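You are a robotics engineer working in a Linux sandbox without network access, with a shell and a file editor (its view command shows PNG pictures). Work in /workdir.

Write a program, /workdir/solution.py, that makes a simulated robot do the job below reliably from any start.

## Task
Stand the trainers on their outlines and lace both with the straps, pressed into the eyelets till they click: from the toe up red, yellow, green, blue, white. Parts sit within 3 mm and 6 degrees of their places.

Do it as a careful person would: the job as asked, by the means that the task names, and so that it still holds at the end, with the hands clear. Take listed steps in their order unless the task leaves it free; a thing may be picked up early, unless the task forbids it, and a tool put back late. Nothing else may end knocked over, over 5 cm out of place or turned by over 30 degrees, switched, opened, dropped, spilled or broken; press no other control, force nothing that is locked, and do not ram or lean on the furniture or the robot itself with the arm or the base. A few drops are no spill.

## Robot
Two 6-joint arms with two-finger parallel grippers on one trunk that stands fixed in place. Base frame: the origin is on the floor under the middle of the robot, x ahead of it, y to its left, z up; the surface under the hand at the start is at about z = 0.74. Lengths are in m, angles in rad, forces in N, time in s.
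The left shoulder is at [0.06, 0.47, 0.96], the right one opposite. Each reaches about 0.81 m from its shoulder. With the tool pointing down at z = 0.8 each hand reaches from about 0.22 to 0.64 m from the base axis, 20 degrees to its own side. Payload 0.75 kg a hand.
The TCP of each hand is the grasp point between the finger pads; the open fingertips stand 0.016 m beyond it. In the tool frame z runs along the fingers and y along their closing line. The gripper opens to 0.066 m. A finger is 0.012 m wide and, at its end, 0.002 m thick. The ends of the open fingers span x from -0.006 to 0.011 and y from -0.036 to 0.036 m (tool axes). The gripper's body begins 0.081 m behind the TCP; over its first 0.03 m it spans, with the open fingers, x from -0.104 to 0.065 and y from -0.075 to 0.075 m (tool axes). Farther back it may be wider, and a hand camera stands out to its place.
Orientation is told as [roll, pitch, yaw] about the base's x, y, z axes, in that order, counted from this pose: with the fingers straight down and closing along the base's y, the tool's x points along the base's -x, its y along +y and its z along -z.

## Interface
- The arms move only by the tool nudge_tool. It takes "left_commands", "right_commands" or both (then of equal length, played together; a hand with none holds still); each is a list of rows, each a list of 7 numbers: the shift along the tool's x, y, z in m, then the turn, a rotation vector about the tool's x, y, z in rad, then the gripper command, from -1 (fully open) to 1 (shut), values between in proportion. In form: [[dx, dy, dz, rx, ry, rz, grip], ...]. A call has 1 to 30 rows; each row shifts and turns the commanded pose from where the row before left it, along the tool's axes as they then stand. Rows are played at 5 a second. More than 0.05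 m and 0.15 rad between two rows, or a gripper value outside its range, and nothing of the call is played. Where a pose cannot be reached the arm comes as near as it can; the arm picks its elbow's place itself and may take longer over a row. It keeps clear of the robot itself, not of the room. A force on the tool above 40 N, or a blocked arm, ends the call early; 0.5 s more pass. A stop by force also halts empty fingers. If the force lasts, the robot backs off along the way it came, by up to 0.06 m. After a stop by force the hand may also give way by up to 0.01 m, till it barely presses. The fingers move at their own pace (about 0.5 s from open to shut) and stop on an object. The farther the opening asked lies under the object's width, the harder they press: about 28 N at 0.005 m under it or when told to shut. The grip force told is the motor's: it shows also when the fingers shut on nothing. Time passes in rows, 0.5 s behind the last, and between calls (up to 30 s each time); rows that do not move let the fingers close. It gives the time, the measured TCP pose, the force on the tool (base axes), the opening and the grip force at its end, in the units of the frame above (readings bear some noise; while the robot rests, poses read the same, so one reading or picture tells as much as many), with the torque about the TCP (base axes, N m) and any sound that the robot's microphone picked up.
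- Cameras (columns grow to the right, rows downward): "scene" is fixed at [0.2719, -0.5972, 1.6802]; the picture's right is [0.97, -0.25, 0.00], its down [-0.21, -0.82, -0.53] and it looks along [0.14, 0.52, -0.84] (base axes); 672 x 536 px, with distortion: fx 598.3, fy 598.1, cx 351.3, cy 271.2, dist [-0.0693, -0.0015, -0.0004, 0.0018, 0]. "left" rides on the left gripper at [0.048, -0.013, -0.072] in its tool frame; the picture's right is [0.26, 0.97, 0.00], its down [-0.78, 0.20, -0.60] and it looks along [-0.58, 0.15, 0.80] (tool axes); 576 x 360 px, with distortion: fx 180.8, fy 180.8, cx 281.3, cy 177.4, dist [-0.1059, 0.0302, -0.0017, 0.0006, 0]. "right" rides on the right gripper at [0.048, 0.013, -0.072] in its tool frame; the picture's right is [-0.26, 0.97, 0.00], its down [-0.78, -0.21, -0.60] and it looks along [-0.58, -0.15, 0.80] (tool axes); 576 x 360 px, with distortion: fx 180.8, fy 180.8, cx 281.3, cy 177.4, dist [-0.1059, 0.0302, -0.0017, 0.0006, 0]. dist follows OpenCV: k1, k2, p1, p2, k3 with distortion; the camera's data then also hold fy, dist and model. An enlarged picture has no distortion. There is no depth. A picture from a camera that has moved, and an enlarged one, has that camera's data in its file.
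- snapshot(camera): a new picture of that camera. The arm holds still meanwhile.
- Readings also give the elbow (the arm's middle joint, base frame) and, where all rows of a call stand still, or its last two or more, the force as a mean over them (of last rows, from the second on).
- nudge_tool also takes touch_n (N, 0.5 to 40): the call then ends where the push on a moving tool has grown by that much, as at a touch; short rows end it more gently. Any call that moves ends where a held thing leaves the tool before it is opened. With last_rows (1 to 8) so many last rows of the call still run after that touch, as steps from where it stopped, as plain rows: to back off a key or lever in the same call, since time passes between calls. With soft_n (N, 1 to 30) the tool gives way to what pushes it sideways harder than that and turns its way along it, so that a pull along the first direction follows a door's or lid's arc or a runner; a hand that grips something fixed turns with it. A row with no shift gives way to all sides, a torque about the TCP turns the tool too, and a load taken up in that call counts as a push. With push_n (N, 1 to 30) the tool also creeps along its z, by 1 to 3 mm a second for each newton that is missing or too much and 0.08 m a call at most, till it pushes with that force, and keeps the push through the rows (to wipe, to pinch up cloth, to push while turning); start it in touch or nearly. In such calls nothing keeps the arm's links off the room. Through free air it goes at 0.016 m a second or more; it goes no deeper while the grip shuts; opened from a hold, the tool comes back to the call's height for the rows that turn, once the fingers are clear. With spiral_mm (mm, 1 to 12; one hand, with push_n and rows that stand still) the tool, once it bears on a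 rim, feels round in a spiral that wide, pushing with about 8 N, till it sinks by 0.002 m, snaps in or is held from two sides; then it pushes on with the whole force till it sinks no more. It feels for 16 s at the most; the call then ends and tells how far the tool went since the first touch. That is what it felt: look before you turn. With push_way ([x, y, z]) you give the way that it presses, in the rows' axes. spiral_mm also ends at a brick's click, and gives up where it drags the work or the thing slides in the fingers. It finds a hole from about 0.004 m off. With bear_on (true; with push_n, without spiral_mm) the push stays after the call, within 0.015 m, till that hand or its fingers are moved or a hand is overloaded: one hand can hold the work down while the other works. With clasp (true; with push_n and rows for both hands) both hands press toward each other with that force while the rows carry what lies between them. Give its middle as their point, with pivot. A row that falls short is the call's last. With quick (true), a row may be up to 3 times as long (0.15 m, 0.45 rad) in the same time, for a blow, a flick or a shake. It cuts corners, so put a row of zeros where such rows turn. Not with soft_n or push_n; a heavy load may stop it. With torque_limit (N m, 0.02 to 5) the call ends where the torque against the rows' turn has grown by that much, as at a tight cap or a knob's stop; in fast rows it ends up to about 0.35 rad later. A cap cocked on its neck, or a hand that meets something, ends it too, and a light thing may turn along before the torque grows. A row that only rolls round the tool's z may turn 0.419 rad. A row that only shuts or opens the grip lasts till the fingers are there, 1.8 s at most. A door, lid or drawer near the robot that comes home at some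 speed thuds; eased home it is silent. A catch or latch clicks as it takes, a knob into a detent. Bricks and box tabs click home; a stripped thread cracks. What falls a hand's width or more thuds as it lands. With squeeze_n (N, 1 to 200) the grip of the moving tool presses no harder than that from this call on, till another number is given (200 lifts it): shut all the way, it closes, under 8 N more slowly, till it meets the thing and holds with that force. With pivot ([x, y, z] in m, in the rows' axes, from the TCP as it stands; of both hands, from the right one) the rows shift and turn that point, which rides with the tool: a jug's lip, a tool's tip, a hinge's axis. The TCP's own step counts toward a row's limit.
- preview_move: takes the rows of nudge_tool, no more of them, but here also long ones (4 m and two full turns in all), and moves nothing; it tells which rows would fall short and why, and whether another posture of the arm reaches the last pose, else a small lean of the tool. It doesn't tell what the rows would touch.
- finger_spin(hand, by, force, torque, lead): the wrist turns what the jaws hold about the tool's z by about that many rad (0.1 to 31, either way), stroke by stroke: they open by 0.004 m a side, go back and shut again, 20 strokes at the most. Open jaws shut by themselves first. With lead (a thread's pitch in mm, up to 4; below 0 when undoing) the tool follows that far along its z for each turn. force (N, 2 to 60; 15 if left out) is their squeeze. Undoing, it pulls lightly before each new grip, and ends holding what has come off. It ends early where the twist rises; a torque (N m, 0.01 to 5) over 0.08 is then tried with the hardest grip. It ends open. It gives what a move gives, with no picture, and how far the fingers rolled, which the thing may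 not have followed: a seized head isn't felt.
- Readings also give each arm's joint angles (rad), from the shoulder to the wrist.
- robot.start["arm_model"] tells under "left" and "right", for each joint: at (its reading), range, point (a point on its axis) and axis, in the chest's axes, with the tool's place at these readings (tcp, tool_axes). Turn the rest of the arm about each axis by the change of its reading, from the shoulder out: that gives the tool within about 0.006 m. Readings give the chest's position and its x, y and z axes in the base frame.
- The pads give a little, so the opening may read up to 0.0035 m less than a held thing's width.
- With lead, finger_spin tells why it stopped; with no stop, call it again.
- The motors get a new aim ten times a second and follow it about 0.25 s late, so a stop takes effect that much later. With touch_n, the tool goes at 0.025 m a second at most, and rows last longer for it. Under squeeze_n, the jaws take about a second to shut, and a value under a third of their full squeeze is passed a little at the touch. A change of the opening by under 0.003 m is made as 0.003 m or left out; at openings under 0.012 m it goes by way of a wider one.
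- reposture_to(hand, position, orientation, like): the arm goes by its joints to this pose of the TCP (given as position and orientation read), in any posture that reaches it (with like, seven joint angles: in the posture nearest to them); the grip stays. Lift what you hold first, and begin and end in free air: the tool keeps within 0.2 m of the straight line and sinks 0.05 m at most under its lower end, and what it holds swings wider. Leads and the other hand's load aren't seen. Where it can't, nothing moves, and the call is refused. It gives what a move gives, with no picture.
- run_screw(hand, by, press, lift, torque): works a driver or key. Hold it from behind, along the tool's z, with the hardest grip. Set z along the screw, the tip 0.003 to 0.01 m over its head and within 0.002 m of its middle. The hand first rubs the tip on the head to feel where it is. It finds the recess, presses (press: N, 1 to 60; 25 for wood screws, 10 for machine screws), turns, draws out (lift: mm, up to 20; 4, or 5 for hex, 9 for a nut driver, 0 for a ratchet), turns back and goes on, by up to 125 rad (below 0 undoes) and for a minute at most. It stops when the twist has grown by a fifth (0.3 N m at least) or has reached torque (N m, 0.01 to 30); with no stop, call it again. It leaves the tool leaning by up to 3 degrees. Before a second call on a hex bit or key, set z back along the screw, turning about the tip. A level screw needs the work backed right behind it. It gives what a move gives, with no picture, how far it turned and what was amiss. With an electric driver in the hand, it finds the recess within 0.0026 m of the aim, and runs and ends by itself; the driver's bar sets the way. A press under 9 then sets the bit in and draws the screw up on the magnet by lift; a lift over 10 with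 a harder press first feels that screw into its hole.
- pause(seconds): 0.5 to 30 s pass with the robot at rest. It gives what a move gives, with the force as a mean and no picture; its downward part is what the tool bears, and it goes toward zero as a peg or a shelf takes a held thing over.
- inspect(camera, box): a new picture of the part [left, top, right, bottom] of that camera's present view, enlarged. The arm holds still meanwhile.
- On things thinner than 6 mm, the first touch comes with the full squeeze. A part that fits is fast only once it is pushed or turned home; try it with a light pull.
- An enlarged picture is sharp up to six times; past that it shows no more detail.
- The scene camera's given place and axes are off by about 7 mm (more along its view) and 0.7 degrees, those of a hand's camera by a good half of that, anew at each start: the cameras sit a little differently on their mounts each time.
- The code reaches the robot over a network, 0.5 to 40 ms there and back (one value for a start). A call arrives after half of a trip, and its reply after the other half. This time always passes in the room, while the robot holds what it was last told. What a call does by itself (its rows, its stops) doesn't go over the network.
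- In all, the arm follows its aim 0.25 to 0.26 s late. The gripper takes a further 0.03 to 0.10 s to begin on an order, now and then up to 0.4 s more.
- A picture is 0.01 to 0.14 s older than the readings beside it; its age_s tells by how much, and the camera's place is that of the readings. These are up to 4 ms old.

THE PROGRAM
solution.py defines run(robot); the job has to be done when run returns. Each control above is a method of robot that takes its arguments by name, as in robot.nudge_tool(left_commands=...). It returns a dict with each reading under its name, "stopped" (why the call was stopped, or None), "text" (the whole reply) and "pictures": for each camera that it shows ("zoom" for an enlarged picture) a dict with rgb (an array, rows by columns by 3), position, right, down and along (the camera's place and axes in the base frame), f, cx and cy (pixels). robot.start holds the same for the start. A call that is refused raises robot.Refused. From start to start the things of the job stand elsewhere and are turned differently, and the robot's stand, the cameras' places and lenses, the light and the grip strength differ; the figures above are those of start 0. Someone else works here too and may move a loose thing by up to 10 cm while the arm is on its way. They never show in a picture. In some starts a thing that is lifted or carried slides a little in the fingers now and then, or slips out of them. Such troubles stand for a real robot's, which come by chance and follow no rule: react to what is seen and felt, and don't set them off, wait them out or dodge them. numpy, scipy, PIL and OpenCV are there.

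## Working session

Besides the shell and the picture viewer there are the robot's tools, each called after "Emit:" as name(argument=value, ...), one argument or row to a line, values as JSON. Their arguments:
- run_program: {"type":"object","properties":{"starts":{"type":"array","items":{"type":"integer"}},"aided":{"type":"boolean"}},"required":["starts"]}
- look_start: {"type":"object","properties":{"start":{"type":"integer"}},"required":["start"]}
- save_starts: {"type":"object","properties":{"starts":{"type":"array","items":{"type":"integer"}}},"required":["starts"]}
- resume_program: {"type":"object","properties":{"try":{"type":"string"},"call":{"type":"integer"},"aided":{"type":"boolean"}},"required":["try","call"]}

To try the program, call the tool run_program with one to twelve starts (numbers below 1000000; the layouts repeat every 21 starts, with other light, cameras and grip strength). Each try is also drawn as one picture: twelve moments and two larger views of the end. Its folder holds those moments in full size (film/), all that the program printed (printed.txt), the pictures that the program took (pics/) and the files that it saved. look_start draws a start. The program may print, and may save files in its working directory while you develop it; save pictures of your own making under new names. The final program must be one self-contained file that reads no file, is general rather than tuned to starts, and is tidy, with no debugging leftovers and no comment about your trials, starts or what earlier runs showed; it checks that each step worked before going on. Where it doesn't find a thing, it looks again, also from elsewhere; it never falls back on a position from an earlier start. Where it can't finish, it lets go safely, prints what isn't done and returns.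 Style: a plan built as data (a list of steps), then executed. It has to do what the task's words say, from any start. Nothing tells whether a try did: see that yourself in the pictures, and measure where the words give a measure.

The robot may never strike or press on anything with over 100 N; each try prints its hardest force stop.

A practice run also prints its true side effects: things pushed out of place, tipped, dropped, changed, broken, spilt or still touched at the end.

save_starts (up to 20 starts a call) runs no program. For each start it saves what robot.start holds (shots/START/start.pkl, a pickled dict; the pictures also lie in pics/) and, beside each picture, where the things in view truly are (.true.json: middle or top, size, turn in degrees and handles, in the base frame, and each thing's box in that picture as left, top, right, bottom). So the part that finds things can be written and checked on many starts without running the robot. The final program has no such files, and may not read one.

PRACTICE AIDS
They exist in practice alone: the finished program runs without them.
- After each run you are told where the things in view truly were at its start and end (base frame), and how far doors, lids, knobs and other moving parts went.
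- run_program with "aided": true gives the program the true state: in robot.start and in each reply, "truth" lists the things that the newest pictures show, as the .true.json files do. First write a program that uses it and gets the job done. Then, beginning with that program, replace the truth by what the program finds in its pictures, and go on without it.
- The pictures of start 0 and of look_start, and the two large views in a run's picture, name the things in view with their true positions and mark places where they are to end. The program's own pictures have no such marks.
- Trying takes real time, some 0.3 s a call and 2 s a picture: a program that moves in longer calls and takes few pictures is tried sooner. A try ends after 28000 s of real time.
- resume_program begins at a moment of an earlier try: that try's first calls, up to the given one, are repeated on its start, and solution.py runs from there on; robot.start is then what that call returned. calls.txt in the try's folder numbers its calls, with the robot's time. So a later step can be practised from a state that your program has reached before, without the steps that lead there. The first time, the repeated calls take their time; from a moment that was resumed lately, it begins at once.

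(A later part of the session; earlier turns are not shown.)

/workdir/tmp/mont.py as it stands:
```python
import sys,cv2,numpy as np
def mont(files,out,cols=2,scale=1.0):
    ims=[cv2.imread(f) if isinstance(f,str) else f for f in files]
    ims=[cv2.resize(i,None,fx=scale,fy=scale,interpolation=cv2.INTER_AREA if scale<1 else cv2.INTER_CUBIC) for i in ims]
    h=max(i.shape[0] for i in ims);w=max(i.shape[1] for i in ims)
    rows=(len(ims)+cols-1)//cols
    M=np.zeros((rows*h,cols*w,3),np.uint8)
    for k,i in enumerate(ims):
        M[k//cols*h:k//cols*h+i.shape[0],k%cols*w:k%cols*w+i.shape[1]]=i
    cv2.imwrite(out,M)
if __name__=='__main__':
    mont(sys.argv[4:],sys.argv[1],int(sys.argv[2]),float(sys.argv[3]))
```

```bash
cd /workdir && cat src/40_arm.py src/75_grasps.py src/90_main.py
```

```text
# -------------------------------------------------------------------- arms

MOVING_JOINTS = [0, 1, 3, 4, 5, 6]
AT_REST = np.diag([-1.0, 1, -1])
SCATTER = np.array([1.0, 1.8, 3.0, 3.5, 3.0, 3.5]) * 1e-3
STIFFNESS = np.array([150.0, 205, 205, 45, 50, 10])
ROOM = np.array([0.2, 0.1, 0.55, 0.3, 0.25, 0.25])
ROW_SHIFT, ROW_TURN, MOST_ROWS = 0.048, 0.145, 30


class Arm:
    """One arm: its kinematics, its calibration and what it was last told.

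    Poses are true poses of the tip.  The joints' readings are off by constant
    angles, which are learned from pictures; they also trail their aim by a
    sag plus friction, which is learned from every free move.
    """

    def __init__(self, robot, name):
        self.robot, self.name = robot, name
        self.side = 1 if name == "left" else -1
        start = robot.start
        model = start["arm_model"][name]
        points = np.array(model["point"]) + start["chest position"]
        self.shoulder = points[1]
        ends = [points[1], points[3], points[5], np.add(model["tcp"], start["chest position"])]
        self.links = np.linalg.norm(np.diff(ends, axis=0), axis=1)
        upper = points[3] - points[1]
        self.crank = np.arctan2(np.hypot(*upper[:2]), upper[2]) - model["at"][1]
        self.limits = np.array(model["range"])[MOVING_JOINTS].T + [[0.004], [-0.004]]
        self.limits[0, 2] = self.crank + 0.1
        self.limits[0, 4] = 0.1
        self.offsets, self.calibrated, self.clicks = np.zeros(6), False, 0
        self.parked = self.tip_at(np.array([-1.85 * self.side, -0.6, 2.35, 0, 0.95, 0]))
        self.note(start)
        self.aim = self.joints.copy()
        self.grip = -1.0
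        self.lens = start["pictures"][name]
        self.mount = inverse(self.tip) @ camera_pose(self.lens)
        self.lag = np.array([[0, -8, 0, 0, 0, 0], [3, 17, 9, 6, 5, 5]]).T * 1e-3
        self.lag_doubt = np.array([np.diag([s, s / 2]) ** 2 for s in self.lag[:, 1]])

    def tool(self, q):
        turn = rot(Z * q[0])
        forearm = turn @ rot(Y * (q[1] + q[2]))
        hand = forearm @ rot(Z * q[3]) @ rot(Y * q[4]) @ rot(Z * q[5])
        ways = np.c_[turn @ rot(Y * (q[1] + self.crank))[:, 2], forearm[:, 2], hand[:, 2]]
        return pose(hand, self.shoulder + ways @ self.links)

    def solve(self, tool):
        """Joint angles for a pose of the tool; the arm stretches toward what is too far."""
        upper, fore, hand = self.links
        wrist = tool[:3, 3] - hand * tool[:3, 2] - self.shoulder
        bend = np.arccos(np.clip((wrist @ wrist - upper ** 2 - fore ** 2) / (2 * upper * fore), -1, 1))
        lean = (np.arctan2(np.hypot(*wrist[:2]), wrist[2])
                - np.arctan2(fore * np.sin(bend), upper + fore * np.cos(bend)))
        waist = np.arctan2(wrist[1], wrist[0])
        r = (rot(Z * waist) @ rot(Y * (lean + bend))).T @ tool[:3, :3]
        return np.array([waist, lean - self.crank, bend + self.crank, np.arctan2(r[1, 2], r[0, 2]),
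                         np.arccos(np.clip(r[2, 2], -1, 1)), np.arctan2(r[2, 1], -r[2, 0])])

    def tip_at(self, joints):
        return self.tool(joints + self.offsets) @ TIP

    @property
    def tip(self):
        return self.tip_at(self.joints)

    def joints_for(self, tip):
        return self.solve(tip @ inverse(TIP)) - self.offsets

    def strain(self, tip):
        """How near a pose brings the joints to the ends of their ranges; infinite if beyond."""
        q = self.joints_for(tip)
        room = np.minimum(q - self.limits[0], self.limits[1] - q) / ROOM
        return (np.maximum(1 - room, 0) ** 2).sum() if room.min() > 0 else np.inf

    def reaches(self, tip):
        return self.strain(tip) < np.inf

    def note(self, reply):
        turn = Rotation.from_euler("xyz", reply[self.name + "_orientation"]).as_matrix()
        self.joints = self.solve(pose(turn @ AT_REST, reply[self.name + "_position"]))
        self.opening = reply[self.name + "_gripper_width"]
        self.force = np.array(reply[self.name + "_contact_force"])
        heard = str(reply.get("heard"))
        self.clicks += heard.count("snap") - heard.count("pop")
        self.reply = reply

    def set_opening(self, opening):
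        """Choose the opening that the next rows ask for."""
        self.grip = float(np.clip(1 - 2 * opening / FULL_OPENING, -1, 1))

    def rows_to(self, aims):
        """Rows that lead the commanded pose through these joint angles."""
        rows, last = [], self.aim
        for aim in aims:
            six = between(self.tool(last), self.tool(aim))
            parts = max(np.linalg.norm(six[:3]) / ROW_SHIFT, np.linalg.norm(six[3:]) / ROW_TURN)
            if parts > 1:
                self.aim, before = last, self.aim
                rows += self.rows_to(np.linspace(last, aim, int(parts) + 2)[1:])
                self.aim = before
            else:
                rows.append([*map(float, six), self.grip])
            last = aim
        return rows

    def play(self, aims, **options):
        """Send the arm through these aims and return the last reply."""
        rows = self.rows_to(aims)
        for first in range(0, len(rows), MOST_ROWS):
            reply = self.robot.nudge_tool(
                **{self.name + "_commands": rows[first:first + MOST_ROWS]}, **options)
            self.note(reply)
            if "out of reach" in reply["text"]:
                self.regain_aim()
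                return dict(reply, stopped="a pose was out of reach")
            if reply["stopped"]:
                self.aim = self.joints
                return reply
        self.aim = np.array(aims[-1])
        return reply

    def regain_aim(self):
        """After a row has fallen short the commanded pose is unknown; name one just above the hand."""
        self.aim = self.joints
        above = shift(Z * 0.02) @ self.tool(self.joints)
        try:
            self.note(self.robot.reposture_to(
                hand=self.name, position=above[:3, 3].tolist(), like=self.reply[self.name + "_joint angles"],
                orientation=Rotation.from_matrix(above[:3, :3] @ AT_REST).as_euler("xyz").tolist()))
        except self.robot.Refused:
            return
        self.aim = self.solve(above)

    def follow(self, path, rest=0, learn=True, **options):
        """Move the joints along a path, leading each by as much as it trails."""
        start, last, aims = self.joints, self.joints, []
        for q in path:
            way = np.where(abs(q - last) * len(path) > [4e-4, 4e-4, 6e-4, 3e-3, 1e-3, 3e-3],
                           np.sign(q - last), 0)
            aims.append(np.clip(q + self.lag[:, 0] + way * self.lag[:, 1], *self.limits))
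            pace, last = abs(q - last), q
        reply = self.play(aims + aims[-1:] * rest, **options)
        if learn and not reply["stopped"]:
            self.learn_lag(way, pace * 0.5 ** rest, self.joints - start, path[-1] - start)
        return reply

    def learn_lag(self, way, pace, moved, wanted):
        travel = np.linalg.norm(moved)
        for j in range(6):
            size = self.lag[j, 1]
            self.lag_doubt[j] += np.diag([0.12 + min(travel, 1) * 0.6, 0.06 + min(travel, 1) * 0.2]) ** 2 * size ** 2
            if way[j]:
                trail = self.aim[j] - self.joints[j]
                if abs(wanted[j]) > 1e-3 and moved[j] / wanted[j] < 0.25:
                    trail += way[j] * 0.12 * size
                h = np.array([1, way[j]])
                gain = self.lag_doubt[j] @ h / (h @ self.lag_doubt[j] @ h + (SCATTER[j] + 0.1 * pace[j]) ** 2)
                self.lag[j] += gain * (trail - h @ self.lag[j])
                self.lag_doubt[j] -= np.outer(gain, h @ self.lag_doubt[j])
                self.lag[j, 1] = np.clip(self.lag[j, 1], 1.5e-3, 0.03)

    def line(self, target, stride=0.03, start=None):
        """Joint angles along the straight way to a pose."""
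        start = self.tip if start is None else start
        six = between(start, target)
        count = int(max(np.linalg.norm(six[:3]) / stride, np.linalg.norm(six[3:]) / 0.13)) + 1
        return [self.joints_for(start @ step(six * k / count)) for k in range(1, count + 1)]

    def swing(self, target, start=None):
        """Joint angles along the way to a pose on which all joints turn evenly."""
        first = self.joints if start is None else self.joints_for(start)
        last = self.joints_for(target)
        marks = [self.tool(q) for q in np.linspace(first, last, 9)]
        count = max(max(gap(a, b) / 0.042, angle(a, b) / 0.135) for a, b in zip(marks, marks[1:]))
        return list(np.linspace(first, last, int(8 * count) + 2)[1:])

    def move(self, *targets, stride=0.03, rest=1, **options):
        """Go straight through these poses."""
        path, start = [], self.tip
        for target in targets:
            if not self.reaches(target):
                raise Failed(f"the {self.name} arm cannot reach there")
            path += self.line(target, stride, start)
            start = target
        return self.follow(path, rest, **options)

    def raised(self, tip):
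        """The pose straight above this one at which the hand clears all that stands."""
        lowest = min(carry(tip, HAND)[:, 2].min(), tip[2, 3])
        return shift(Z * max(CLEAR - lowest, 0)) @ tip

    def way_to(self, target):
        """Joint angles along the way up, across and down to a pose."""
        up, over = self.raised(self.tip), self.raised(target)
        path = self.line(up, 0.04) if gap(up, self.tip) > 0.005 else []
        path += path[-1:] + [self.joints_for(self.raised(self.tip_at(q))) for q in self.swing(over, up)]
        if gap(over, target) > 0.005:
            path += path[-1:] + self.line(target, 0.035, over)
        return list(np.clip(path, *self.limits))

    def is_free(self, target, *further):
        """Whether the way to a pose, and on through further ones, keeps clear of the robot itself."""
        way = self.way_to(target)
        tools = [self.tool(q) for q in (self.aim, *way[::-max(len(way) // 8, 1)][::-1],
                                        *map(self.joints_for, further))]
        rows = [[*map(float, between(a, b)), self.grip] for a, b in zip(tools, tools[1:])]
        return "fall short" not in self.robot.preview_move(**{self.name + "_commands": rows})["text"]

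    def travel(self, target):
        """Go up, across and down to a pose; near full stretch, friction alone may stop a move."""
        if not self.reaches(target):
            raise Failed(f"the {self.name} arm cannot reach there")
        for _ in range(5):
            start = self.tip
            away = (target - start)[:3, 3]
            near = angle(start, target) < 0.3 and (np.linalg.norm(away) < 0.06 or np.hypot(*away[:2]) < 0.015)
            stopped = self.follow(self.line(target) if near else self.way_to(target), rest=1)["stopped"]
            if not stopped or "force" not in stopped:
                return
            if gap(start, self.tip) < 2 * MM:
                break
        raise Failed("a move was stopped: " + stopped)

    def ease(self, way, stride):
        """Move by a shift while in touch with something; how far the tip has come along it."""
        start = self.tip
        self.follow(self.line(shift(way) @ start, stride), rest=1, learn=False)
        return unit(way) @ (self.tip - start)[:3, 3]

    def rest(self):
        """Stay where the hand is, without pressing on anything."""
        self.play([self.joints + self.lag[:, 0]])

    def release(self):
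        """Open the fingers a little and draw them back."""
        self.rest()
        self.work_fingers(max(self.opening, 0.012) + 0.009)
        self.ease(-0.025 * self.tip[:3, 2], 0.008)

    def holds(self):
        return self.grip == 1 and self.opening > MM

    def let_go(self):
        """Lower whatever the fingers hold till it rests, and release it."""
        if self.grip == 1:
            for _ in range(25 if self.holds() else 0):
                if self.ease(-0.012 * Z, 0.006) < 0.004:
                    break
            self.release()

    def leads_for(self, force, joints):
        """By how much the aims must lead the joints for the tip to push with a force."""
        here = self.tip_at(joints)[:3, 3]
        levers = np.array([self.tip_at(joints + d)[:3, 3] - here for d in np.eye(6) * 1e-4]) / 1e-4
        return levers @ force / STIFFNESS

    def work_fingers(self, opening):
        """Open or shut without moving; the jolt of a finger's first touch may halt them."""
        self.set_opening(opening)
        for _ in range(3):
            if not self.play([self.aim])["stopped"]:
                return

    def view(self, point, tilt, azimuth, distance, roll=0.0, lead=17 * DEG):
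        """Bring the camera to see a point along a slanted way, by lead clear of the tool's axis."""
        for more in np.arange(0, 50, 5) * DEG:
            way = downward(tilt + more, azimuth)
            turn = frame(way, heading(azimuth + 90 * DEG + roll), point)[:3, :3] @ rot(Y * lead)
            view = pose(turn, point - way * distance - turn @ self.mount[:3, 3])
            view = shift(way * gap(view, self.raised(view)) / way[2]) @ view
            if self.strain(view) < 0.3 and self.is_free(view):
                self.travel(view)
                return True
        return False

    def look(self, points, margin=0.01):
        """An enlarged picture of these points from the hand's camera."""
        data = enlarge(self.robot, self.name, self.lens, self.tip @ self.mount, points, margin)
        picture = Picture(data, self.tip @ self.mount, self.joints)
        picture.hide(finger_solid(self.opening, 0.045), self.tip)
        return picture


def enlarge(robot, camera, lens, where, points, margin):
    """The camera's data and enlarged picture for a box round these points."""
    local = carry(inverse(where), np.reshape(points, (-1, 3)))
    local = np.vstack([local + margin * d for d in (X, -X, Y, -Y)])
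    local[:, 2] = np.maximum(local[:, 2], np.linalg.norm(local[:, :2], axis=1) / 2)
    matrix = np.array([[lens["f"], 0, lens["cx"]], [0, lens.get("fy", lens["f"]), lens["cy"]], [0, 0, 1]])
    uv = cv2.projectPoints(local, np.zeros(3), np.zeros(3), matrix,
                           np.asarray(lens.get("dist", np.zeros(5)), float))[0].reshape(-1, 2)
    size = np.array(lens["rgb"].shape[1::-1])
    low, high = np.clip(uv.min(0), 0, size), np.clip(uv.max(0), 0, size)
    half = size / 2 * np.clip(((high - low) / size).max(), 1 / 6, 1)
    middle = np.clip((low + high) / 2, half, size - half)
    box = [int(round(v)) for v in (*(middle - half), *(middle + half))]
    return robot.inspect(camera=camera, box=box)["pictures"]["zoom"]


def survey(robot):
    """The workspace as the scene camera shows it, pieced together from enlarged pictures."""
    lens = robot.start["pictures"]["scene"]
    where, tile = camera_pose(lens), np.array(lens["rgb"].shape[1::-1])
    f = np.linalg.norm(where[:3, 3] - WORKSPACE.mean(0)) / (0.7 * MM)
    local = carry(inverse(where), lattice(*WORKSPACE, 0.02))
    uv = local[:, :2] / local[:, 2:] * f
    low, size = uv.min(0), np.ptp(uv, axis=0).astype(int)
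    rgb, hidden = np.zeros((*size[::-1], 3), np.uint8), np.ones(size[::-1], np.uint8)
    part = size / np.ceil(size / (0.97 * tile))
    for corner in np.unique(np.minimum((uv - low) // part, np.round(size / part) - 1), axis=0):
        edges = (low + part * (corner + lattice([-0.05] * 2, [1.05] * 2, 2))) / f
        data = enlarge(robot, "scene", lens, where, carry(where, np.c_[edges, np.ones(4)]), 0)
        zoom = f / data["f"]
        warp = np.c_[np.eye(2) * zoom, -low - zoom * np.array([data["cx"], data["cy"]])]
        covered = cv2.warpAffine(np.full(tile[::-1], 255, np.uint8), warp, size) == 255
        rgb[covered], hidden[covered] = cv2.warpAffine(data["rgb"], warp, size)[covered], 0
    picture = Picture(dict(rgb=rgb, f=f, cx=-low[0], cy=-low[1]), where)
    picture.hidden = hidden
    return picture


def together(*moves):
    """Lead both arms through their paths at once; each move is (arm, path)."""
    plans = {arm: [q + arm.lag[:, 0] for q in path] for arm, path in moves}
    rows = {arm: arm.rows_to(aims) for arm, aims in plans.items()}
    count = max(map(len, rows.values())) + 2
    for arm in rows:
        rows[arm] += [[0.0] * 6 + [arm.grip]] * (count - len(rows[arm]))
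    for first in range(0, count, MOST_ROWS):
        reply = arm.robot.nudge_tool(**{arm.name + "_commands": rows[arm][first:first + MOST_ROWS]
                                        for arm in rows})
        for arm in rows:
            arm.note(reply)
            reply = dict(reply, heard=None)
            arm.aim = arm.joints if reply["stopped"] else plans[arm][-1]
        if reply["stopped"]:
            return


# ------------------------------------------------------------------ grasps

class Grasp:
    """Where the tip goes in a strap's axes, and where it sits once the fingers have shut.

    A grasp that laces can carry the strap straight into the eyelets; with any
    other the strap is first laid where such a grasp is possible.
    """

    def __init__(self, held, width, laces=False, cost=0.0, askew=(0, 0)):
        self.held, self.width, self.laces, self.cost = held, width, laces, cost
        yaw, roll = askew
        self.tip = pose(rot(Y * yaw) @ held[:3, :3] @ rot(X * roll), held[:3, 3])


def slanted(slant, flip):
    """A tip that closes along a strap, slanted from over it toward its side, and its pad's points in millimetres."""
    low = 4.95 * abs(np.cos(slant)) - 4.07
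    tip = frame([0, -np.sin(slant), -np.cos(slant)], flip * X, [0, low * MM, 0])
    back, across = np.mgrid[0:12:25j, 0:1:41j].reshape(2, -1)
    pad = np.c_[(9.9 + 0.538 * back) * across - 4.95 - 0.339 * back, 0 * back, -back]
    return tip, carry(tip, pad * MM).T / MM


def by_the_ends(slant, flip):
    """Pinch the block's ends just above the band."""
    tip, (_, y, z) = slanted(slant, flip)
    band = 6.6 + 1.7 * np.sqrt(np.maximum(1 - (y / 3.23) ** 2, 0))
    return shift(Z * MM * ((band - z)[abs(y) < 3.23].max() + 0.2)) @ tip


def by_the_pin(x, slant, flip):
    """Pinch a pin of a lying strap just under its head."""
    tip, (_, y, z) = slanted(slant, flip)
    return shift([x, 0, -MM * (z[abs(y) < 3.9].max() + 0.3)]) @ tip


def across_the_block(down, closing, lean):
    """Pinch two long faces of the block, leaning along the strap."""
    depth = 4.07 - 4.95 * abs(np.sin(lean)) if down[1] else 1.5
    return frame(down * np.cos(lean) + X * np.sin(lean), closing,
                 BLOCK + MM * (down * depth + X * 2.5 * np.sin(lean)))


def by_the_band(end, flip, lean):
    """Pinch the band of a lying strap between the block and a head."""
    slope = rot(Y * end * 12 * DEG)
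    return frame(slope @ [np.sin(lean), -np.cos(lean), 0], flip * slope[:, 2],
                 MM * np.array([15 * end, 4.95 * abs(np.sin(lean)) - 4.07, 5.5]))


def all_grasps(colour):
    length, width, height = 2 * BLOCK_HALF
    grasps = [Grasp(by_the_ends(slant * DEG, flip), length, True, cost) for slant, flip, cost in (
        (54, 1, 0), (50, 1, 0.01), (60, 1, 0.02), (46, 1, 0.03), (66, 1, 0.1), (54, -1, 0.15), (46, -1, 0.2))]
    for flip in (1, -1):
        plain = [(by_the_ends(slant * DEG, flip), length, 0.0008 * abs(slant - 75))
                 for slant in (0, 25, 44, 54, 66, 78, 90, 102)]
        for lean in (0, -15, 15, -28, 28, -38, 38, -46, 46):
            plain += [(across_the_block(-Y, flip * Z, lean * DEG), height, 0.0008 * abs(lean)),
                      (across_the_block(-Z, flip * Y, lean * DEG), width, 0.0008 * abs(lean)),
                      (across_the_block(Z, flip * Y, lean * DEG), width, 0.0008 * abs(lean))]
        plain += [(by_the_band(end, flip, lean * DEG), 3.4 * MM, 0.15 + 0.002 * abs(lean))
                  for end in (1, -1) for lean in (0, -12, 12)]
        plain += [(by_the_pin(end * PIN_SPAN[colour] / 2, slant * DEG, flip), 2.9 * MM, 0.15 + 0.001 * abs(slant - 95))
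                  for end in (1, -1) for slant in (60, 70, 90, 105, 120, 135)]
        grasps += [Grasp(held, size, False, 0.3 + cost + (abs(yaw) + 1.5 * abs(roll)) / 100,
                         (yaw * DEG, roll * DEG))
                   for held, size, cost in plain for yaw in (0, -15, 15) for roll in (0, -10, 10)]
    return grasps


GRASPS = {colour: all_grasps(colour) for colour in COLOURS}
FORKS = [Grasp(frame(-Z, flip * Y, Z * 2.2 * MM), 2 * BLOCK_HALF[1]) for flip in (1, -1)]
HALF_TURN = pose(rot(Z * np.pi))
PLAY = 0.01


def finger_corners(opening, backs):
    """The corners of both fingers at these distances behind their ends."""
    return np.vstack([lump[4:] for back in backs for lump in finger_solid(opening, back).lumps])


REACHING = np.vstack([HAND, finger_corners(0.026, (0.035, 0.05, 0.065, 0.08))])
FINGER_ENDS = {width: finger_corners(width + PLAY, (0, 0.005, 0.01, 0.016, 0.024, 0.035))
               for width in {grasp.width for grasp in GRASPS[COLOURS[0]]}}


# ----------------------------------------------------------------- the job

class Cell:
    """The robot and what it knows of the table; its public methods are the steps of the plan."""

    def __init__(self, robot):
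        self.robot = robot
        self.arms = {name: Arm(robot, name) for name in SIDES}
        self.trainers = {"left": Trainer(self, self.arms["right"]),
                         "right": Trainer(self, self.arms["left"])}
        self.straps = {(side, colour): Strap(self.trainers[side], colour) for side in SIDES for colour in COLOURS}
        self.scene = self.board = self.ground = None

    def park(self, but=None):
        """Draw the arms back from the table."""
        for _ in range(5):
            moves = [(arm, arm.way_to(arm.parked)) for arm in self.arms.values()
                     if arm is not but and gap(arm.tip, arm.parked) > 0.05]
            if not moves:
                return
            together(*moves)
        raise Failed("an arm could not be drawn back")

    def survey(self, afresh=True):
        """Look the table over with the scene camera."""
        if afresh or self.scene is None:
            self.park()
            scene = survey(self.robot)
            if self.board is None:
                self.board = spot_board(scene)
            if self.board is None:
                raise Failed("the board was not seen")
            self.scene, self.ground = scene, Ground(scene, self.board)
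        return self.scene

    def calibrate(self):
        """Learn where the hands' cameras sit."""
        for y in (0.3, 0.15, 0.36, 0.22):
            unknown = [arm for arm in self.arms.values() if not arm.calibrated]
            for arm in unknown:
                arm.set_opening(FULL_OPENING)
            if unknown:
                together(*[(arm, arm.way_to(frame(-Z, Y, [0.25, arm.side * y, 0.95]))) for arm in unknown])
            for arm in unknown:
                arm.calibrated = find_fingers(arm)
        if not all(arm.calibrated for arm in self.arms.values()):
            raise Failed("the fingertips were not seen")

    def trainer(self, side):
        """A trainer, with the other arm out of the way."""
        self.park(but=self.trainers[side].arm)
        return self.trainers[side]

    def measure(self, side):
        self.trainer(side).measure()

    def stand(self, side):
        self.trainer(side).stand()

    def has_popped(self):
        """Whether, by the sounds heard, fewer straps are fast than have been laced."""
        return sum(trainer.arm.clicks - len(trainer.laced) for trainer in self.trainers.values()) < 0

    def missing(self, side):
        """The colours that were laced into a trainer but are not seen there."""
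        trainer = self.trainer(side)
        if trainer.laced and not trainer.view():
            raise Failed(f"the {trainer.name} cannot be viewed")
        return [colour for colour in COLOURS if colour in trainer.laced and not self.straps[side, colour].is_seated()]

    def mend(self, side):
        """Lace again what is seen to have come out of a trainer; after a pop that leaves no sign, press each strap."""
        trainer, missing = self.trainers[side], self.missing(side)
        for colour in missing + [colour for colour in trainer.laced[::-1] if colour not in missing]:
            if colour in missing or self.has_popped():
                trainer.laced.remove(colour)
                self.straps[side, colour].lace()

    def lace(self, side, colour):
        """Lace a trainer up to this colour, from the toe; what pops out meanwhile comes first."""
        for _ in range(8):
            for suspect in sorted(SIDES, key=lambda other: other != side):
                if self.has_popped():
                    self.mend(suspect)
            for trainer in self.trainers.values():
                trainer.arm.clicks = len(trainer.laced)
            due = [each for each in COLOURS[:COLOURS.index(colour) + 1] if each not in self.trainer(side).laced]
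            if not due:
                return
            self.straps[side, due[0]].lace()
        raise Failed("straps keep popping out")

    def inspect(self, side):
        """See that a trainer is on its outline with all its straps in."""
        trainer = self.trainers[side]
        self.lace(side, COLOURS[-1])
        if self.missing(side):
            self.mend(side)
            raise Failed(f"not all straps are seen in the eyelets of the {trainer.name}")
        if not trainer.is_home():
            raise Failed(f"the {trainer.name} has left its outline")


SIDES = ("left", "right")
PLAN = [
    ("calibrate",),
    ("survey",),
    *[(action, side) for side in SIDES for action in ("measure", "stand")],
    ("survey",),
    *[("lace", side, colour) for colour in COLOURS for side in SIDES],
    *[("inspect", side) for side in SIDES],
]
ATTEMPTS = 3


def attempt(action, *arguments):
    """Call an action; None if it has worked, else what went wrong."""
    try:
        action(*arguments)
    except Exception as error:
        return str(error) or type(error).__name__
    return None


def carry_out(cell, action, *arguments):
    """Do one step of the plan, letting go after each failure; None if it has worked, else what went wrong."""
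    for _ in range(ATTEMPTS):
        problem = attempt(getattr(cell, action), *arguments)
        if problem is None:
            break
        for arm in cell.arms.values():
            attempt(arm.let_go)
    return problem


def run(robot):
    cell, given_up = Cell(robot), set()
    for task in PLAN:
        concerned = set(task[1:2] or SIDES)
        problem = "an earlier step failed" if concerned <= given_up else carry_out(cell, *task)
        if problem:
            given_up |= concerned
            print("Not done:", " ".join(task), "-", problem)
    problem = carry_out(cell, "park")
    if problem:
        print("Not done: park -", problem)
    elif not given_up:
        print("Both trainers stand on their outlines and are laced.")
```

```bash
cd /workdir && cat src/10_geometry.py; cat src/70_trainer.py; cat dev/e6.py; cat runs/061_start5/printed.txt | tail -40 | cut -c1-200
```

```text
"""Stand two trainers on their outlines and lace them with press-in straps.

Every part is found by fitting its outline to enlarged pictures, so that it is
known relative to the fingers that are about to touch it.  Lengths are in
metres unless a name or a factor MM says otherwise.
"""
from copy import copy
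from itertools import takewhile

import cv2
import numpy as np
from scipy.interpolate import CubicSpline
from scipy.optimize import least_squares
from scipy.spatial.transform import Rotation

MM = 0.001
DEG = np.pi / 180
X, Y, Z = np.eye(3)
TABLE = 0.74
WORKSPACE = np.array([[0.18, -0.5, TABLE], [0.82, 0.58, TABLE + 0.03]])
CLEAR = TABLE + 0.175


class Failed(Exception):
    """A step did not work."""


# ---------------------------------------------------------------- geometry

def unit(v):
    v = np.asarray(v, float)
    return v / np.linalg.norm(v, axis=-1, keepdims=True)


def rot(vector):
    return cv2.Rodrigues(np.asarray(vector, float))[0]


def rotvec(matrix):
    return Rotation.from_matrix(matrix[:3, :3]).as_rotvec()


def pose(rotation=None, place=None):
    out = np.eye(4)
    if rotation is not None:
        out[:3, :3] = rotation
    if place is not None:
        out[:3, 3] = place
    return out


def shift(vector):
    return pose(None, vector)


def step(six):
    """The pose for a shift and a rotation vector."""
    return pose(rot(six[3:]), six[:3])


def between(a, b):
    """Shift and rotation vector that lead from pose a to pose b, in a's axes."""
    d = inverse(a) @ b
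    return np.r_[d[:3, 3], rotvec(d)]


def inverse(m):
    return pose(m[:3, :3].T, -m[:3, :3].T @ m[:3, 3])


def carry(m, points):
    return np.asarray(points) @ m[:3, :3].T + m[:3, 3]


def frame(z, y, place):
    """The pose with this z axis whose y axis is as near to y as it can be."""
    z = unit(z)
    y = unit(y - z * np.dot(y, z))
    return pose(np.c_[np.cross(y, z), y, z], place)


def flat(x, y, z, yaw):
    return pose(rot(Z * yaw), [x, y, z])


def yaw_of(m):
    return np.arctan2(m[1, 0], m[0, 0])


def heading(azimuth):
    return np.array([np.cos(azimuth), np.sin(azimuth), 0.0])


def downward(tilt, azimuth):
    """The direction that points down and leans by tilt toward azimuth."""
    return np.sin(tilt) * heading(azimuth) - np.cos(tilt) * Z


def gap(a, b):
    return np.linalg.norm(a[:3, 3] - b[:3, 3])


def angle(a, b):
    return np.linalg.norm(rotvec(a[:3, :3].T @ b[:3, :3]))


# ---------------------------------------------------------------- trainers

class Trainer:
    """One trainer, its outline, and the arm on its side, in whose eyes both are known."""

    def __init__(self, cell, arm):
        self.cell, self.arm = cell, arm
        self.name = "right trainer" if arm.side > 0 else "left trainer"
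        self.eyelets, self.outline = Eyelets(arm.side > 0), Outline(arm.side > 0)
        self.middle = self.eyelets.points.mean(0)
        self.pose = self.place = self.place_in_scene = self.outline_fits = self.grasp = None
        self.seats = {colour: flat(*pair.mean(0) + Z * SEAT_HEIGHT, 90 * DEG)
                      for colour, pair in zip(COLOURS, self.eyelets.pairs)}
        self.laced = []

    def find_outline(self):
        """Measure the outline from several sides, which also calibrates the arm."""
        guess, fits = self.cell.board @ shift(Y * self.arm.side * OUTLINES_APART / 2), []
        in_scene, inward = guess, -self.arm.side * DEG
        for reach in (0.012, 0.004):
            in_scene = Fit(self.cell.scene, self.outline, "paint", in_scene,
                           spread([8, 8, 0.1], [0.1, 0.1, 3]), reach, 0.05).pose
        for tilt, azimuth, distance, roll in ((25, 40, 0.25, 70), (35, 35, 0.27, 0), (30, 10, 0.33, -40),
                                              (45, 0, 0.3, 0), (40, 20, 0.33, 30), (50, 10, 0.27, -20)):
            if not self.arm.view(guess[:3, 3], tilt * DEG, azimuth * inward, distance, roll * inward, 24 * DEG):
                continue
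            picture = self.arm.look(carry(guess, self.outline.points), 0.025)
            fit = Fit(picture, self.outline, "paint", guess, spread(20, 4), 0.03, 0.05)
            fit = Fit(picture, self.outline, "paint", fit.pose, spread(20, 4), 0.008, 0.05)
            if fit.support > 0.75 and fit.count > 80:
                fits.append(fit)
                guess = learn_offsets(self.arm, fits, [])
            if len(fits) == 4:
                break
        if len(fits) < 2:
            raise Failed(f"the outline of the {self.name} was not seen")
        self.place, self.place_in_scene, self.outline_fits = guess, in_scene, fits

    def fit(self, picture, guess, doubt):
        """Fit the eyelets that the straps laced so far leave in view."""
        picture = copy(picture)
        for colour in self.laced:
            picture.hide(STRAPS[colour], guess @ self.seats[colour])
        return fit_eyelets(picture, self.eyelets, guess, doubt)

    def track(self, guess, doubt=spread(5, 3)):
        """The trainer's pose by its eyelets, if it is still about where it was."""
        fit = self.fit(self.arm.look(carry(guess, self.eyelets.points), 0.016), guess, doubt)
        return fit if fit.support > 0.7 - 0.03 * len(self.laced) and fit.count > 100 - 16 * len(self.laced) else None

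    def find(self):
        """Find the trainer afresh: where it last was, else by the scene camera, else by looking round."""
        def beside(x, y):
            return shift(Z * (TABLE - BOARD)) @ self.place @ shift([x, self.arm.side * y, 0])

        def hints():
            yield self.pose
            for afresh in (False, True):
                yield spot_eyelets(self.cell.survey(afresh), self.eyelets,
                                   carry(beside(0, 0.14), self.middle), 0.19)
            for x, y in ((0, 0.14), (-0.12, 0.14), (0, 0), (0, 0.26), (-0.12, 0.26)):
                yield beside(x, y)

        def guesses(near):
            if self.laced:
                yield self.pose
            for radius in (0.075, 0.15):
                yield find_eyelets(self.arm.look(near, radius), self.eyelets, near, radius + 0.04)

        for hint in hints():
            if hint is None:
                continue
            near = carry(hint, self.middle)
            if not self.arm.view(near, 35 * DEG, np.clip(yaw_of(hint), -40 * DEG, 40 * DEG), 0.19):
                continue
            for guess in guesses(near):
                is_own = guess is not None and self.arm.side * between(self.place, guess)[1] > -0.06
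                fit = self.track(guess, spread(10, 8)) if is_own else None
                if fit:
                    self.pose = fit.pose
                    return fit
        raise Failed(f"the {self.name} was not found")

    @property
    def to_scene(self):
        """What turns a pose as this arm knows it into one as the scene camera sees it."""
        return self.place_in_scene @ inverse(self.place)

    def is_home(self):
        """Whether it stands flat between its pegs, which leave it under 2 mm of play."""
        off = between(self.place, self.pose)
        return (np.hypot(*off[:2]) < 8 * MM and abs(off[2]) < 6 * MM
                and np.hypot(*off[3:5]) < 1.7 * DEG and abs(off[5]) < 3 * DEG)

    def view(self):
        """Bring the camera over the straps; False if it cannot get there."""
        self.arm.set_opening(FULL_OPENING)
        return self.arm.view(carry(self.pose, self.middle), 25 * DEG, 0, 0.15)

    def way_home(self):
        """The shift that would set it in the very middle of its outline."""
        return (carry(self.place, self.middle) - carry(self.pose, self.middle)) * [1, 1, 0]

    def take(self):
        """Pinch the nearer eyelet flap over the trainer's middle; False if it had moved."""
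        arm = self.arm
        grasps = [frame(downward(tilt * DEG, 0), Y, [0.014, arm.side * 0.0297, 0.096]) for tilt in (30, 20, 10, 40)]
        self.grasp = min(grasps, key=lambda grasp: sum(
            arm.strain(shift(Z * height) @ where @ grasp) for where in (self.pose, self.place) for height in (0, 0.06)))
        arm.set_opening(0.027)
        for back, go in ((0.04, arm.travel), (0.026, arm.move), (0.016, arm.move)):
            go(self.pose @ self.grasp @ shift(-Z * back))
            fit = self.track(self.pose)
            if not fit:
                return False
            self.pose = fit.pose
            if back < 0.03 and np.hypot(*between(self.pose @ self.grasp, arm.tip)[:2]) < 2 * MM:
                break
        arm.move(self.pose @ self.grasp @ shift(Z * MM), stride=0.004, learn=False)
        arm.work_fingers(0)
        fit = self.track(self.pose)
        if not fit or not 0.0145 < arm.opening < 0.024:
            return False
        self.pose = fit.pose
        off = between(self.pose @ self.grasp, arm.tip)
        return abs(off[0]) < 6 * MM and off[2] > -4 * MM

    def carry_to(self, where, stride=0.012, **options):
        """Move the held trainer to a pose and see how it sits then; False if it has slipped."""
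        arm = self.arm
        held = inverse(arm.tip) @ self.pose
        arm.move(where @ inverse(held), stride=stride, **options)
        fit = self.track(arm.tip @ held, spread(5, 5)) if arm.opening > 0.012 else None
        if fit:
            self.pose = fit.pose
        return fit is not None

    def set_down(self):
        """Lift the held trainer over the pegs and lower it between them; False if it slipped."""
        over = 0.052
        level = flat(*self.pose[:2, 3], BOARD + over, yaw_of(self.pose))
        if not (self.carry_to(shift(Z * 0.02) @ self.pose, 0.006) and self.carry_to(level)
                and self.carry_to(shift(Z * over) @ self.place, 0.02)):
            return False
        for x, y in ((-0.5, 0), (-0.5, 3), (-0.5, -3), (-3.5, 0), (2.5, 0)):
            aim = self.place @ shift([x * MM, y * MM, 0])
            for height in (0.044, 0.038, 0.033, 0.028):
                if not self.carry_to(shift(Z * height) @ aim, 0.004):
                    return False
                off = between(aim, self.pose)
                if np.hypot(*off[:2]) < 1.3 * MM and abs(off[5]) < 0.4 * DEG:
                    break
            if not self.carry_to(shift(-Z * 0.006) @ aim, 0.005, learn=False):
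                return False
            if between(self.place, self.pose)[2] < 6 * MM:
                return True
            if not self.carry_to(shift(Z * over) @ self.place, 0.008):
                return False
        return False

    def let_go(self):
        arm = self.arm
        arm.rest()
        arm.work_fingers(0.027)
        arm.ease(-0.035 * arm.tip[:3, 2], 0.012)

    def measure(self):
        """Find the outline and the trainer, and calibrate the arm by both."""
        self.find_outline()
        fit = self.find()
        self.place = learn_offsets(self.arm, self.outline_fits, [fit])
        self.pose = self.arm.tip @ self.arm.mount @ inverse(fit.picture.pose) @ fit.pose

    def stand(self):
        """Stand the trainer on its outline."""
        for _ in range(4):
            self.arm.set_opening(FULL_OPENING)
            self.find()
            if self.is_home():
                return
            lag = self.arm.lag.copy()
            if self.take():
                self.set_down()
            self.arm.lag = lag
            self.let_go()
        raise Failed(f"the {self.name} is not on its outline")


import sys,os,copy,ctypes; sys.path.insert(0,'/workdir/dev'); ctypes.CDLL('libc.so.6').mallopt(-3,1<<20)
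from hooks import *; from tracer import *
S=load(); instrument_straps(S,*instrument(S))
S.Picture.__getstate__=lambda p:dict(p.__dict__,layers={})
def attach(c,robot):
    c.robot=robot
    for a in c.arms.values(): a.robot=robot
def checkpoint(c,k,task=()):
    robot=c.robot; r=robot.pause(seconds=0.5)
    attach(c,None); pickle.dump((c,k),open(f'ck{k:02d}_call{robot.k}_t{r["t"]:.2f}.pkl','wb')); attach(c,robot)
    print('== checkpoint',k,'call',robot.k,'t',r['t'],*task,flush=True); return r['t']
class Stop(BaseException): pass
def attempt(f,*a):
    import traceback
    try: f(*a)
    except S.Failed as e: print('ATTEMPT FAILED',e); return str(e)
    except Exception as e: print('ATTEMPT Error',traceback.format_exc()[-900:]); return repr(e)
S.attempt=attempt
note=S.Arm.note
def capped(a,r):
    note(a,r)
    if r['t']>LIMIT[0]: raise Stop
S.Arm.note=capped; LIMIT=[1e9]
def resume(robot):
    if robot.start['t']==0: return S.Cell(Rec(robot)),0
    fs=sorted(glob.glob('/workdir/runs/*/ck*_t*.pkl'),key=lambda f:(round(abs(float(f.split('_t')[-1][:-4])-robot.start['t']),2),f))
    print('resuming from',fs[0],robot.start['t']); c,k=pickle.load(open(fs[0],'rb')); attach(c,Rec(robot)); c.robot.k=int(fs[0].split('call')[1].split('_')[0])
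    return c,k
@guarded
def run(robot,upto=99,step_limit=600):
    c,k=resume(robot); t=robot.start['t']
    try:
        for i,task in enumerate(S.PLAN[:upto]):
            if i<k: continue
            LIMIT[0]=t+step_limit; problem=S.carry_out(c,*task)
            if problem:
                print('STEP FAILED',task,problem)
                if task[0]!='inspect': break
            t=checkpoint(c,i+1,task)
    except Stop: print('STEP FAILED: too long',task)
    LIMIT[0]=1e9; c.survey(); import resource; u=resource.getrusage(0); print('RSS MB',u.ru_maxrss//1024,'cpu',u.ru_utime)
```

```bash
cd /workdir && python tmp/mont.py tmp/m1.jpg 4 0.5 runs/061_start5/o018* runs/061_start5/o019* runs/061_start5/o021* runs/061_start5/o022* runs/061_start5/o023* runs/061_start5/o024* runs/061_start5/o025* runs/061_start5/o026* && ls -la tmp/m1.jpg
```

```text
-rw-r--r-- 1 agent agent 324909 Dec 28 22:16 tmp/m1.jpg
```

View /workdir/tmp/m1.jpg

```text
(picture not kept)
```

```bash
cd /workdir && grep -v '^\s*$' runs/061_start5/printed.txt | awk '/LIVE/{f=1} f' | cut -c1-200 | head -80; cat dev/tracer.py; cat dev/hooks.py
```

```text
=========== LIVE 231
263s confirm True sup 0.85/126 [ 0.517 -0.364  0.757] yaw84 up[ 0.41 -0.    0.91]
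poke trouble 0.11325493517631 roll 24.0
268s track True sup 0.85/150 [ -0.7 -46.4 -26.5] [  -0.2 -104.2 -146.7]
  miss [ -0.2  -0.6 -45.1] True
270s track True sup 0.86/113 [ -1.2 -28.2 -20. ] [  -0.  -101.7 -148.1]
  miss [  0.8  -1.  -25.8] True
271s track True sup 0.86/101 [  0.2 -17.3 -12.4] [  -0.2 -102.  -147.8]
  miss [ -0.4   2.2 -12.9] True
272s track True sup 0.87/97 [  0.4 -12.9 -12.1] [   0.  -100.9 -148.7]
  miss [-0.6  0.9 -8.7] True
276s track True sup 0.90/95 [ -3.6  -6.2 -11.2] [  -2.9 -110.7 -141.3]
  push 15 [-17.   -4.6  11.9] [ 2.2 -2.6 -0.4] [ 0.518 -0.363  0.757] yaw-93 up[ 0.53 -0.02  0.85]
280s track True sup 0.52/45 [ -7.8  -4.6 -10.5] [ -10.  -107.1 -140.6]
  push 22 [-6.4 -1.6  5.5] [ 7.8 -3.2  0.2] [ 0.523 -0.36   0.758] yaw-91 up[0.5  0.07 0.86]
287s confirm True sup 0.94/164 [ 0.512 -0.365  0.758] yaw80 up[ 0.98 -0.18 -0.01]
"""wrap the program's functions to log and draw what they do"""
from hooks import *
def instrument(S,save=True):
    T=[0.0]
    def wrap(owner,name,after):
        f=getattr(owner,name)
        def g(*a,**k):
            try: r=f(*a,**k)
            except S.Failed as e: print(f'{T[0]:.0f}s',name,'FAILED',e); raise
            try: m=after(r,*a,**k)
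            except Exception as e: m='(tracer: %r)'%e
            if m: print(f'{T[0]:.0f}s',name,m,flush=True)
            return r
        setattr(owner,name,g)
    def note(r,a,reply):
        T[0]=reply['t']
        if reply.get('stopped') or reply.get('heard'): return f"{a.name} {reply.get('heard','')} {(reply['stopped'] or '')[:90]} F {a.force}"
    wrap(S.Arm,'note',note)
    LOG=[]
    def fol(r,a,path,*x,**k):
        LOG.append((a.name,np.array(path),a.aim.copy(),a.joints.copy(),a.lag.copy(),x,k,a.opening)); 
        if save and len(LOG)%10==0: pickle.dump(LOG,open('moves.pkl','wb'))
    wrap(S.Arm,'follow',fol)
    def ov(p,items,name):
        if save: overlay(S,p,items,f'{T[0]:03.0f}s_{name}')
    wrap(S,'find_fingers',lambda r,a:f'{a.name} {r} {(a.mount[:3,3]*1e3).round(1)}')
    def sv(r,robot):
        if save: N[0]+=1; cv2.imwrite(f'o{N[0]:03d}_scene.jpg',r.rgb[...,::-1]); pickle.dump(dict(rgb=r.rgb,f=r.f,cx=r.centre[0],cy=r.centre[1],pose=r.pose,hidden=r.hidden),open(f'scene{N[0]:03d}.pkl','wb'))
    wrap(S,'survey',sv)
    wrap(S,'spot_board',lambda r,p:'None' if r is None else f'{r[:2,3]} {np.degrees(S.yaw_of(r)):.1f}')
    wrap(S,'fit_eyelets',lambda r,p,e,*a,**k:ov(p,[(e,r.pose)],f'eye{r.support*100:.0f}_{r.count}'))
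    def lo(r,a,O,Tt):
        if not Tt: ov(O[-1].picture,[(S.Outline(a.side>0),O[-1].pose)],'outline')
        else: return f'{np.degrees(a.offsets).round(1)} {r[:3,3]} {np.degrees(S.yaw_of(r)):.1f} n={len(O)}'
    wrap(S,'learn_offsets',lo)
    wrap(S.Trainer,'find',lambda r,t:six(S,t.place,t.pose))
    wrap(S.Trainer,'take',lambda r,t:f'{r} w{t.arm.opening} {t.arm.reply[t.arm.name+"_finger_force"]}N '+six(S,t.pose@t.grasp,t.arm.tip))
    wrap(S.Trainer,'carry_to',lambda r,t,w,*a,**k:f'{r} z{(w[2,3]-t.place[2,3])*1e3:.0f} '+six(S,w,t.pose)+' grip '+six(S,t.pose@t.grasp,t.arm.tip))
    return wrap,ov

def gname(S,g):
    z=g.held[:3,2]; y=g.held[:3,1]
    kind='fork' if g in S.FORKS else 'pin' if g.width<.003 else 'band' if g.width<.004 else 'ends' if abs(y[0])>.9 else 'hgt' if abs(y[2])>.9 else 'wid'
    return f"{'L' if g.laces else 'S'}-{kind} slant{np.degrees(np.arctan2(-z[1],-z[2])):.0f} lean{np.degrees(np.arcsin(z[0])):.0f} flip{np.sign(y.sum()):.0f} askew{np.degrees(S.angle(g.held,g.tip)):.0f}"
def where(S,p): return f'{p[:3,3].round(3)} yaw{np.degrees(S.yaw_of(p)):.0f} up{p[:3,2].round(2)}'
def instrument_straps(S,wrap,ov):
    last={'g':S.GRASPS['red'][0]}
    init=S.Fit.__init__
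    def finit(f,picture,shape,stuff,*a,**k):
        init(f,picture,shape,stuff,*a,**k)
        if stuff in S.COLOURS:
            if last.get('fit') is None or last['fit'].picture is not picture or f.support>=last['fit'].support: last['fit']=f
    S.Fit.__init__=finit
    def show(s,name):
        f=last.pop('fit',None)
        if f is None: return 'nofit'
        h=f.picture.hidden; f.picture.hidden=0*h
        ov(f.picture,[(s.solid,f.pose)],f'{s.colour}_{name}{f.support*100:.0f}'); f.picture.hidden=h
        return f'sup {f.support:.2f}/{f.count}'
    wrap(S.Strap,'scene_hints',lambda r,s,a:(last.pop('fit',0),f'{s.name} {[list(p[:2].round(3)) for p in r[:4]]}'.replace('np.float64',''))[1])
    wrap(S,'has_ends',lambda r,*a:None if r else 'False')
    wrap(S.Strap,'confirm',lambda r,s,p,g:f'{r} {show(s,"seek")} '+where(S,s.pose if r else g[0]))
    wrap(S.Strap,'seek_near',lambda r,s,p,*a:None if r else f'False {p.round(3)}')
    pinch=S.Strap.pinch
    def pin(s,g):
        last['g']=g; k=s.kerbs.intrusion(S.carry(s.pose@g.tip,S.FINGER_ENDS[g.width]))*1e3 if s.kerbs else -99
        print(f'   grasp {gname(S,g)} trouble {s.trouble(s.pose@g.tip):.2f} kerb {k:.1f} jams {s.jams}'); return pinch(s,g)
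    S.Strap.pinch=pin
    wrap(S.Strap,'track',lambda r,s:f'{r} {show(s,"track")} '+six(S,s.pose@last["g"].tip,s.arm.tip))
    def hold(r,s,*a,**k):
        last['h']=f'{r is not None} w{s.arm.opening*1e3:.1f} {show(s,"hold")} '+six(S,S.inverse(last["g"].held),S.inverse(s.held))
        if 'also' not in k: return last['h']
    wrap(S.Strap,'check_hold',hold)
    wrap(S.Arm,'is_free',lambda r,a,t,*x:None if r else f'False {where(S,t)}')
    wrap(S.Arm,'ease',lambda r,a,w,s:f'{w[2]*1e3:.0f} -> {r*1e3:.1f}' if abs(w[2])>1.5*(abs(w[0])+abs(w[1])) else None)
    for n in ('pinch','lift','lever','withstands_pull'): wrap(S.Strap,n,lambda r,s,*g:f'{r} w{s.arm.opening*1e3:.1f}')
    wrap(S.Strap,'put_aside',lambda r,s:f'{r} {where(S,s.pose)}')
    wrap(S.Strap,'measure',lambda r,s:'None' if r is None else f'{(r[:3]*1e3).round(1)} {np.degrees(r[3:]).round(1)} {"shoe" if s.eyelets_seen else "BLIND"} '+six(S,s.trainer.place,s.trainer.pose)+' hold '+last['h'])
    for n in ('thread','press'): wrap(S.Strap,n,lambda r,s,*a:f'{r} '+six(S,s.seat,s.arm.tip@S.inverse(s.held))+f' F{s.arm.force}')
    def seated(r,s):
        f=last.get('fit'); return f'{s.colour} {r} '+six(S,s.seat,f.pose)+' '+show(s,'seated')
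    wrap(S.Strap,'is_seated',seated)
    wrap(S.Trainer,'way_home',lambda r,t:f'{(r[:2]*1e3).round(1)}')
    wrap(S.Cell,'mend',lambda r,c,side:f'MEND {side} done {c.trainers[side].laced}')
    wrap(S.Cell,'missing',lambda r,c,side:f'{side} {r} clicks {[t.arm.clicks for t in c.trainers.values()]}')
"""development hooks: save pictures with overlays, log moves"""
import sys,glob,types,pickle,time,cv2,numpy as np
np.set_printoptions(precision=4,suppress=True,linewidth=200)
def load(upto='99'):
    m=types.ModuleType('S'); sys.modules['S']=m
    src=''.join(open(f).read() for f in sorted(glob.glob('/workdir/src/*.py')) if f.split('/')[-1][:2]<=upto)
    exec(compile(src,'/workdir/tmp/built.py','exec'),m.__dict__)
    try: open('/workdir/tmp/built.py','w').write(src)
    except OSError: pass
    return m
N=[0]
def overlay(S,pic,items,name,save=True):
    im=pic.rgb[...,::-1].copy()
    for shape,where in items:
        P,n=shape.outline(pic,where)
        uv=pic.project(S.carry(where,P))
        for u in uv[pic.shows(uv)]: cv2.circle(im,tuple((u*8).astype(int)),5,(255,0,255),-1,cv2.LINE_AA,3)
    N[0]+=1
    if save: cv2.imwrite(f'o{N[0]:03d}_{name}.jpg',im,[1,90])
    return im
def six(S,a,b):
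    d=S.between(a,b); return f'{(d[:3]*1e3).round(1)} {np.degrees(d[3:]).round(1)}'
def truthT(S,t,flip=1):
    R=S.rot(S.Z*np.radians(t['yaw']))@(S.rot(S.X*flip*np.pi/2) if t['tilt']>45 else np.eye(3))
    return S.pose(R,np.array(t['centre'])-R@[0,0,.0032])
class Rec:
    """records every call; optionally replays the first n calls of an earlier record"""
    def __init__(s,robot,replay=None,n=0):
        s.robot=robot; s.out=open('rec.pkl','wb'); s.k=0; s.n=n; s.Refused=getattr(robot,'Refused',Exception)
        s.old=read_rec(replay) if replay else None
        s.start=unpack(s.old[0][2]) if replay else robot.start
        s.put('start',{},s.start)
    def put(s,name,kw,r):
        if 'pictures' in r: r=dict(r,pictures={c:dict(p,rgb=cv2.imencode('.png',p['rgb'],[cv2.IMWRITE_PNG_COMPRESSION,1])[1]) for c,p in r['pictures'].items()})
        pickle.dump((name,kw,r),s.out); s.out.flush()
    def __getattr__(s,name):
        def call(**kw):
            s.k+=1
            if s.k<=s.n:
                assert s.old[s.k][0]==name,(s.k,name,s.old[s.k][0]); pickle.dump(s.old[s.k],s.out); return unpack(s.old[s.k][2])
            r=getattr(s.robot,name)(**kw); s.put(name,kw,r); return r
        return call
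def unpack(r):
    return dict(r,pictures={c:dict(p,rgb=cv2.imdecode(p['rgb'],1)) for c,p in r['pictures'].items()}) if 'pictures' in r else r
def read_rec(path):
    out=[]; f=open(path if path.endswith('.pkl') else f'/workdir/runs/{path}/rec.pkl','rb')
    while True:
        try: out.append(pickle.load(f))
        except (EOFError,pickle.UnpicklingError): return out
def plot(series,size=(260,200),title=''):
    """series: list of (x,y,bgr)"""
    im=np.full((size[1],size[0],3),255,np.uint8); xs=np.concatenate([s[0] for s in series]); ys=np.concatenate([s[1] for s in series])
    fx=lambda x:(10+(np.array(x)-xs.min())/(np.ptp(xs)+1e-9)*(size[0]-20)).astype(int); fy=lambda y:(size[1]-15-(np.array(y)-ys.min())/(np.ptp(ys)+1e-9)*(size[1]-35)).astype(int)
    cv2.line(im,(int(fx(0)),0),(int(fx(0)),999),(200,)*3); cv2.line(im,(0,int(fy(0))),(999,int(fy(0))),(200,)*3)
    for x,y,c in series:
        for u,v in zip(fx(x),fy(y)): cv2.circle(im,(int(u),int(v)),2,c,-1)
    cv2.putText(im,f'{title} y {ys.min():.1f}..{ys.max():.1f}',(2,11),0,.38,(0,0,0)); cv2.putText(im,f'x {xs.min():.1f}..{xs.max():.1f}',(2,size[1]-3),0,.38,(0,0,0)); cv2.rectangle(im,(0,0),(size[0]-1,size[1]-1),(0,0,0))
    return im
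sys.path.insert(0,'/workdir/tmp')
from mont import mont

def guarded(f):
    def g(*a,**k):
        import traceback
        try: f(*a,**k)
        except Exception: print(traceback.format_exc())
        print('\n'*2500)
    return g
class Hybrid:
    """replays a record from call k up to call n, then goes on with the live robot"""
    def __init__(s,run,k,n,robot):
        s.R=read_rec(run); s.k,s.n,s.robot=k,n,robot; s.start=unpack(s.R[0][2]); s.Refused=robot.Refused
    def __getattr__(s,name):
        def call(**kw):
            s.k+=1
            if s.k<=s.n:
                assert s.R[s.k][0]==name,(s.k,name); return unpack(s.R[s.k][2])
            return getattr(s.robot,name)(**kw)
        return call
```

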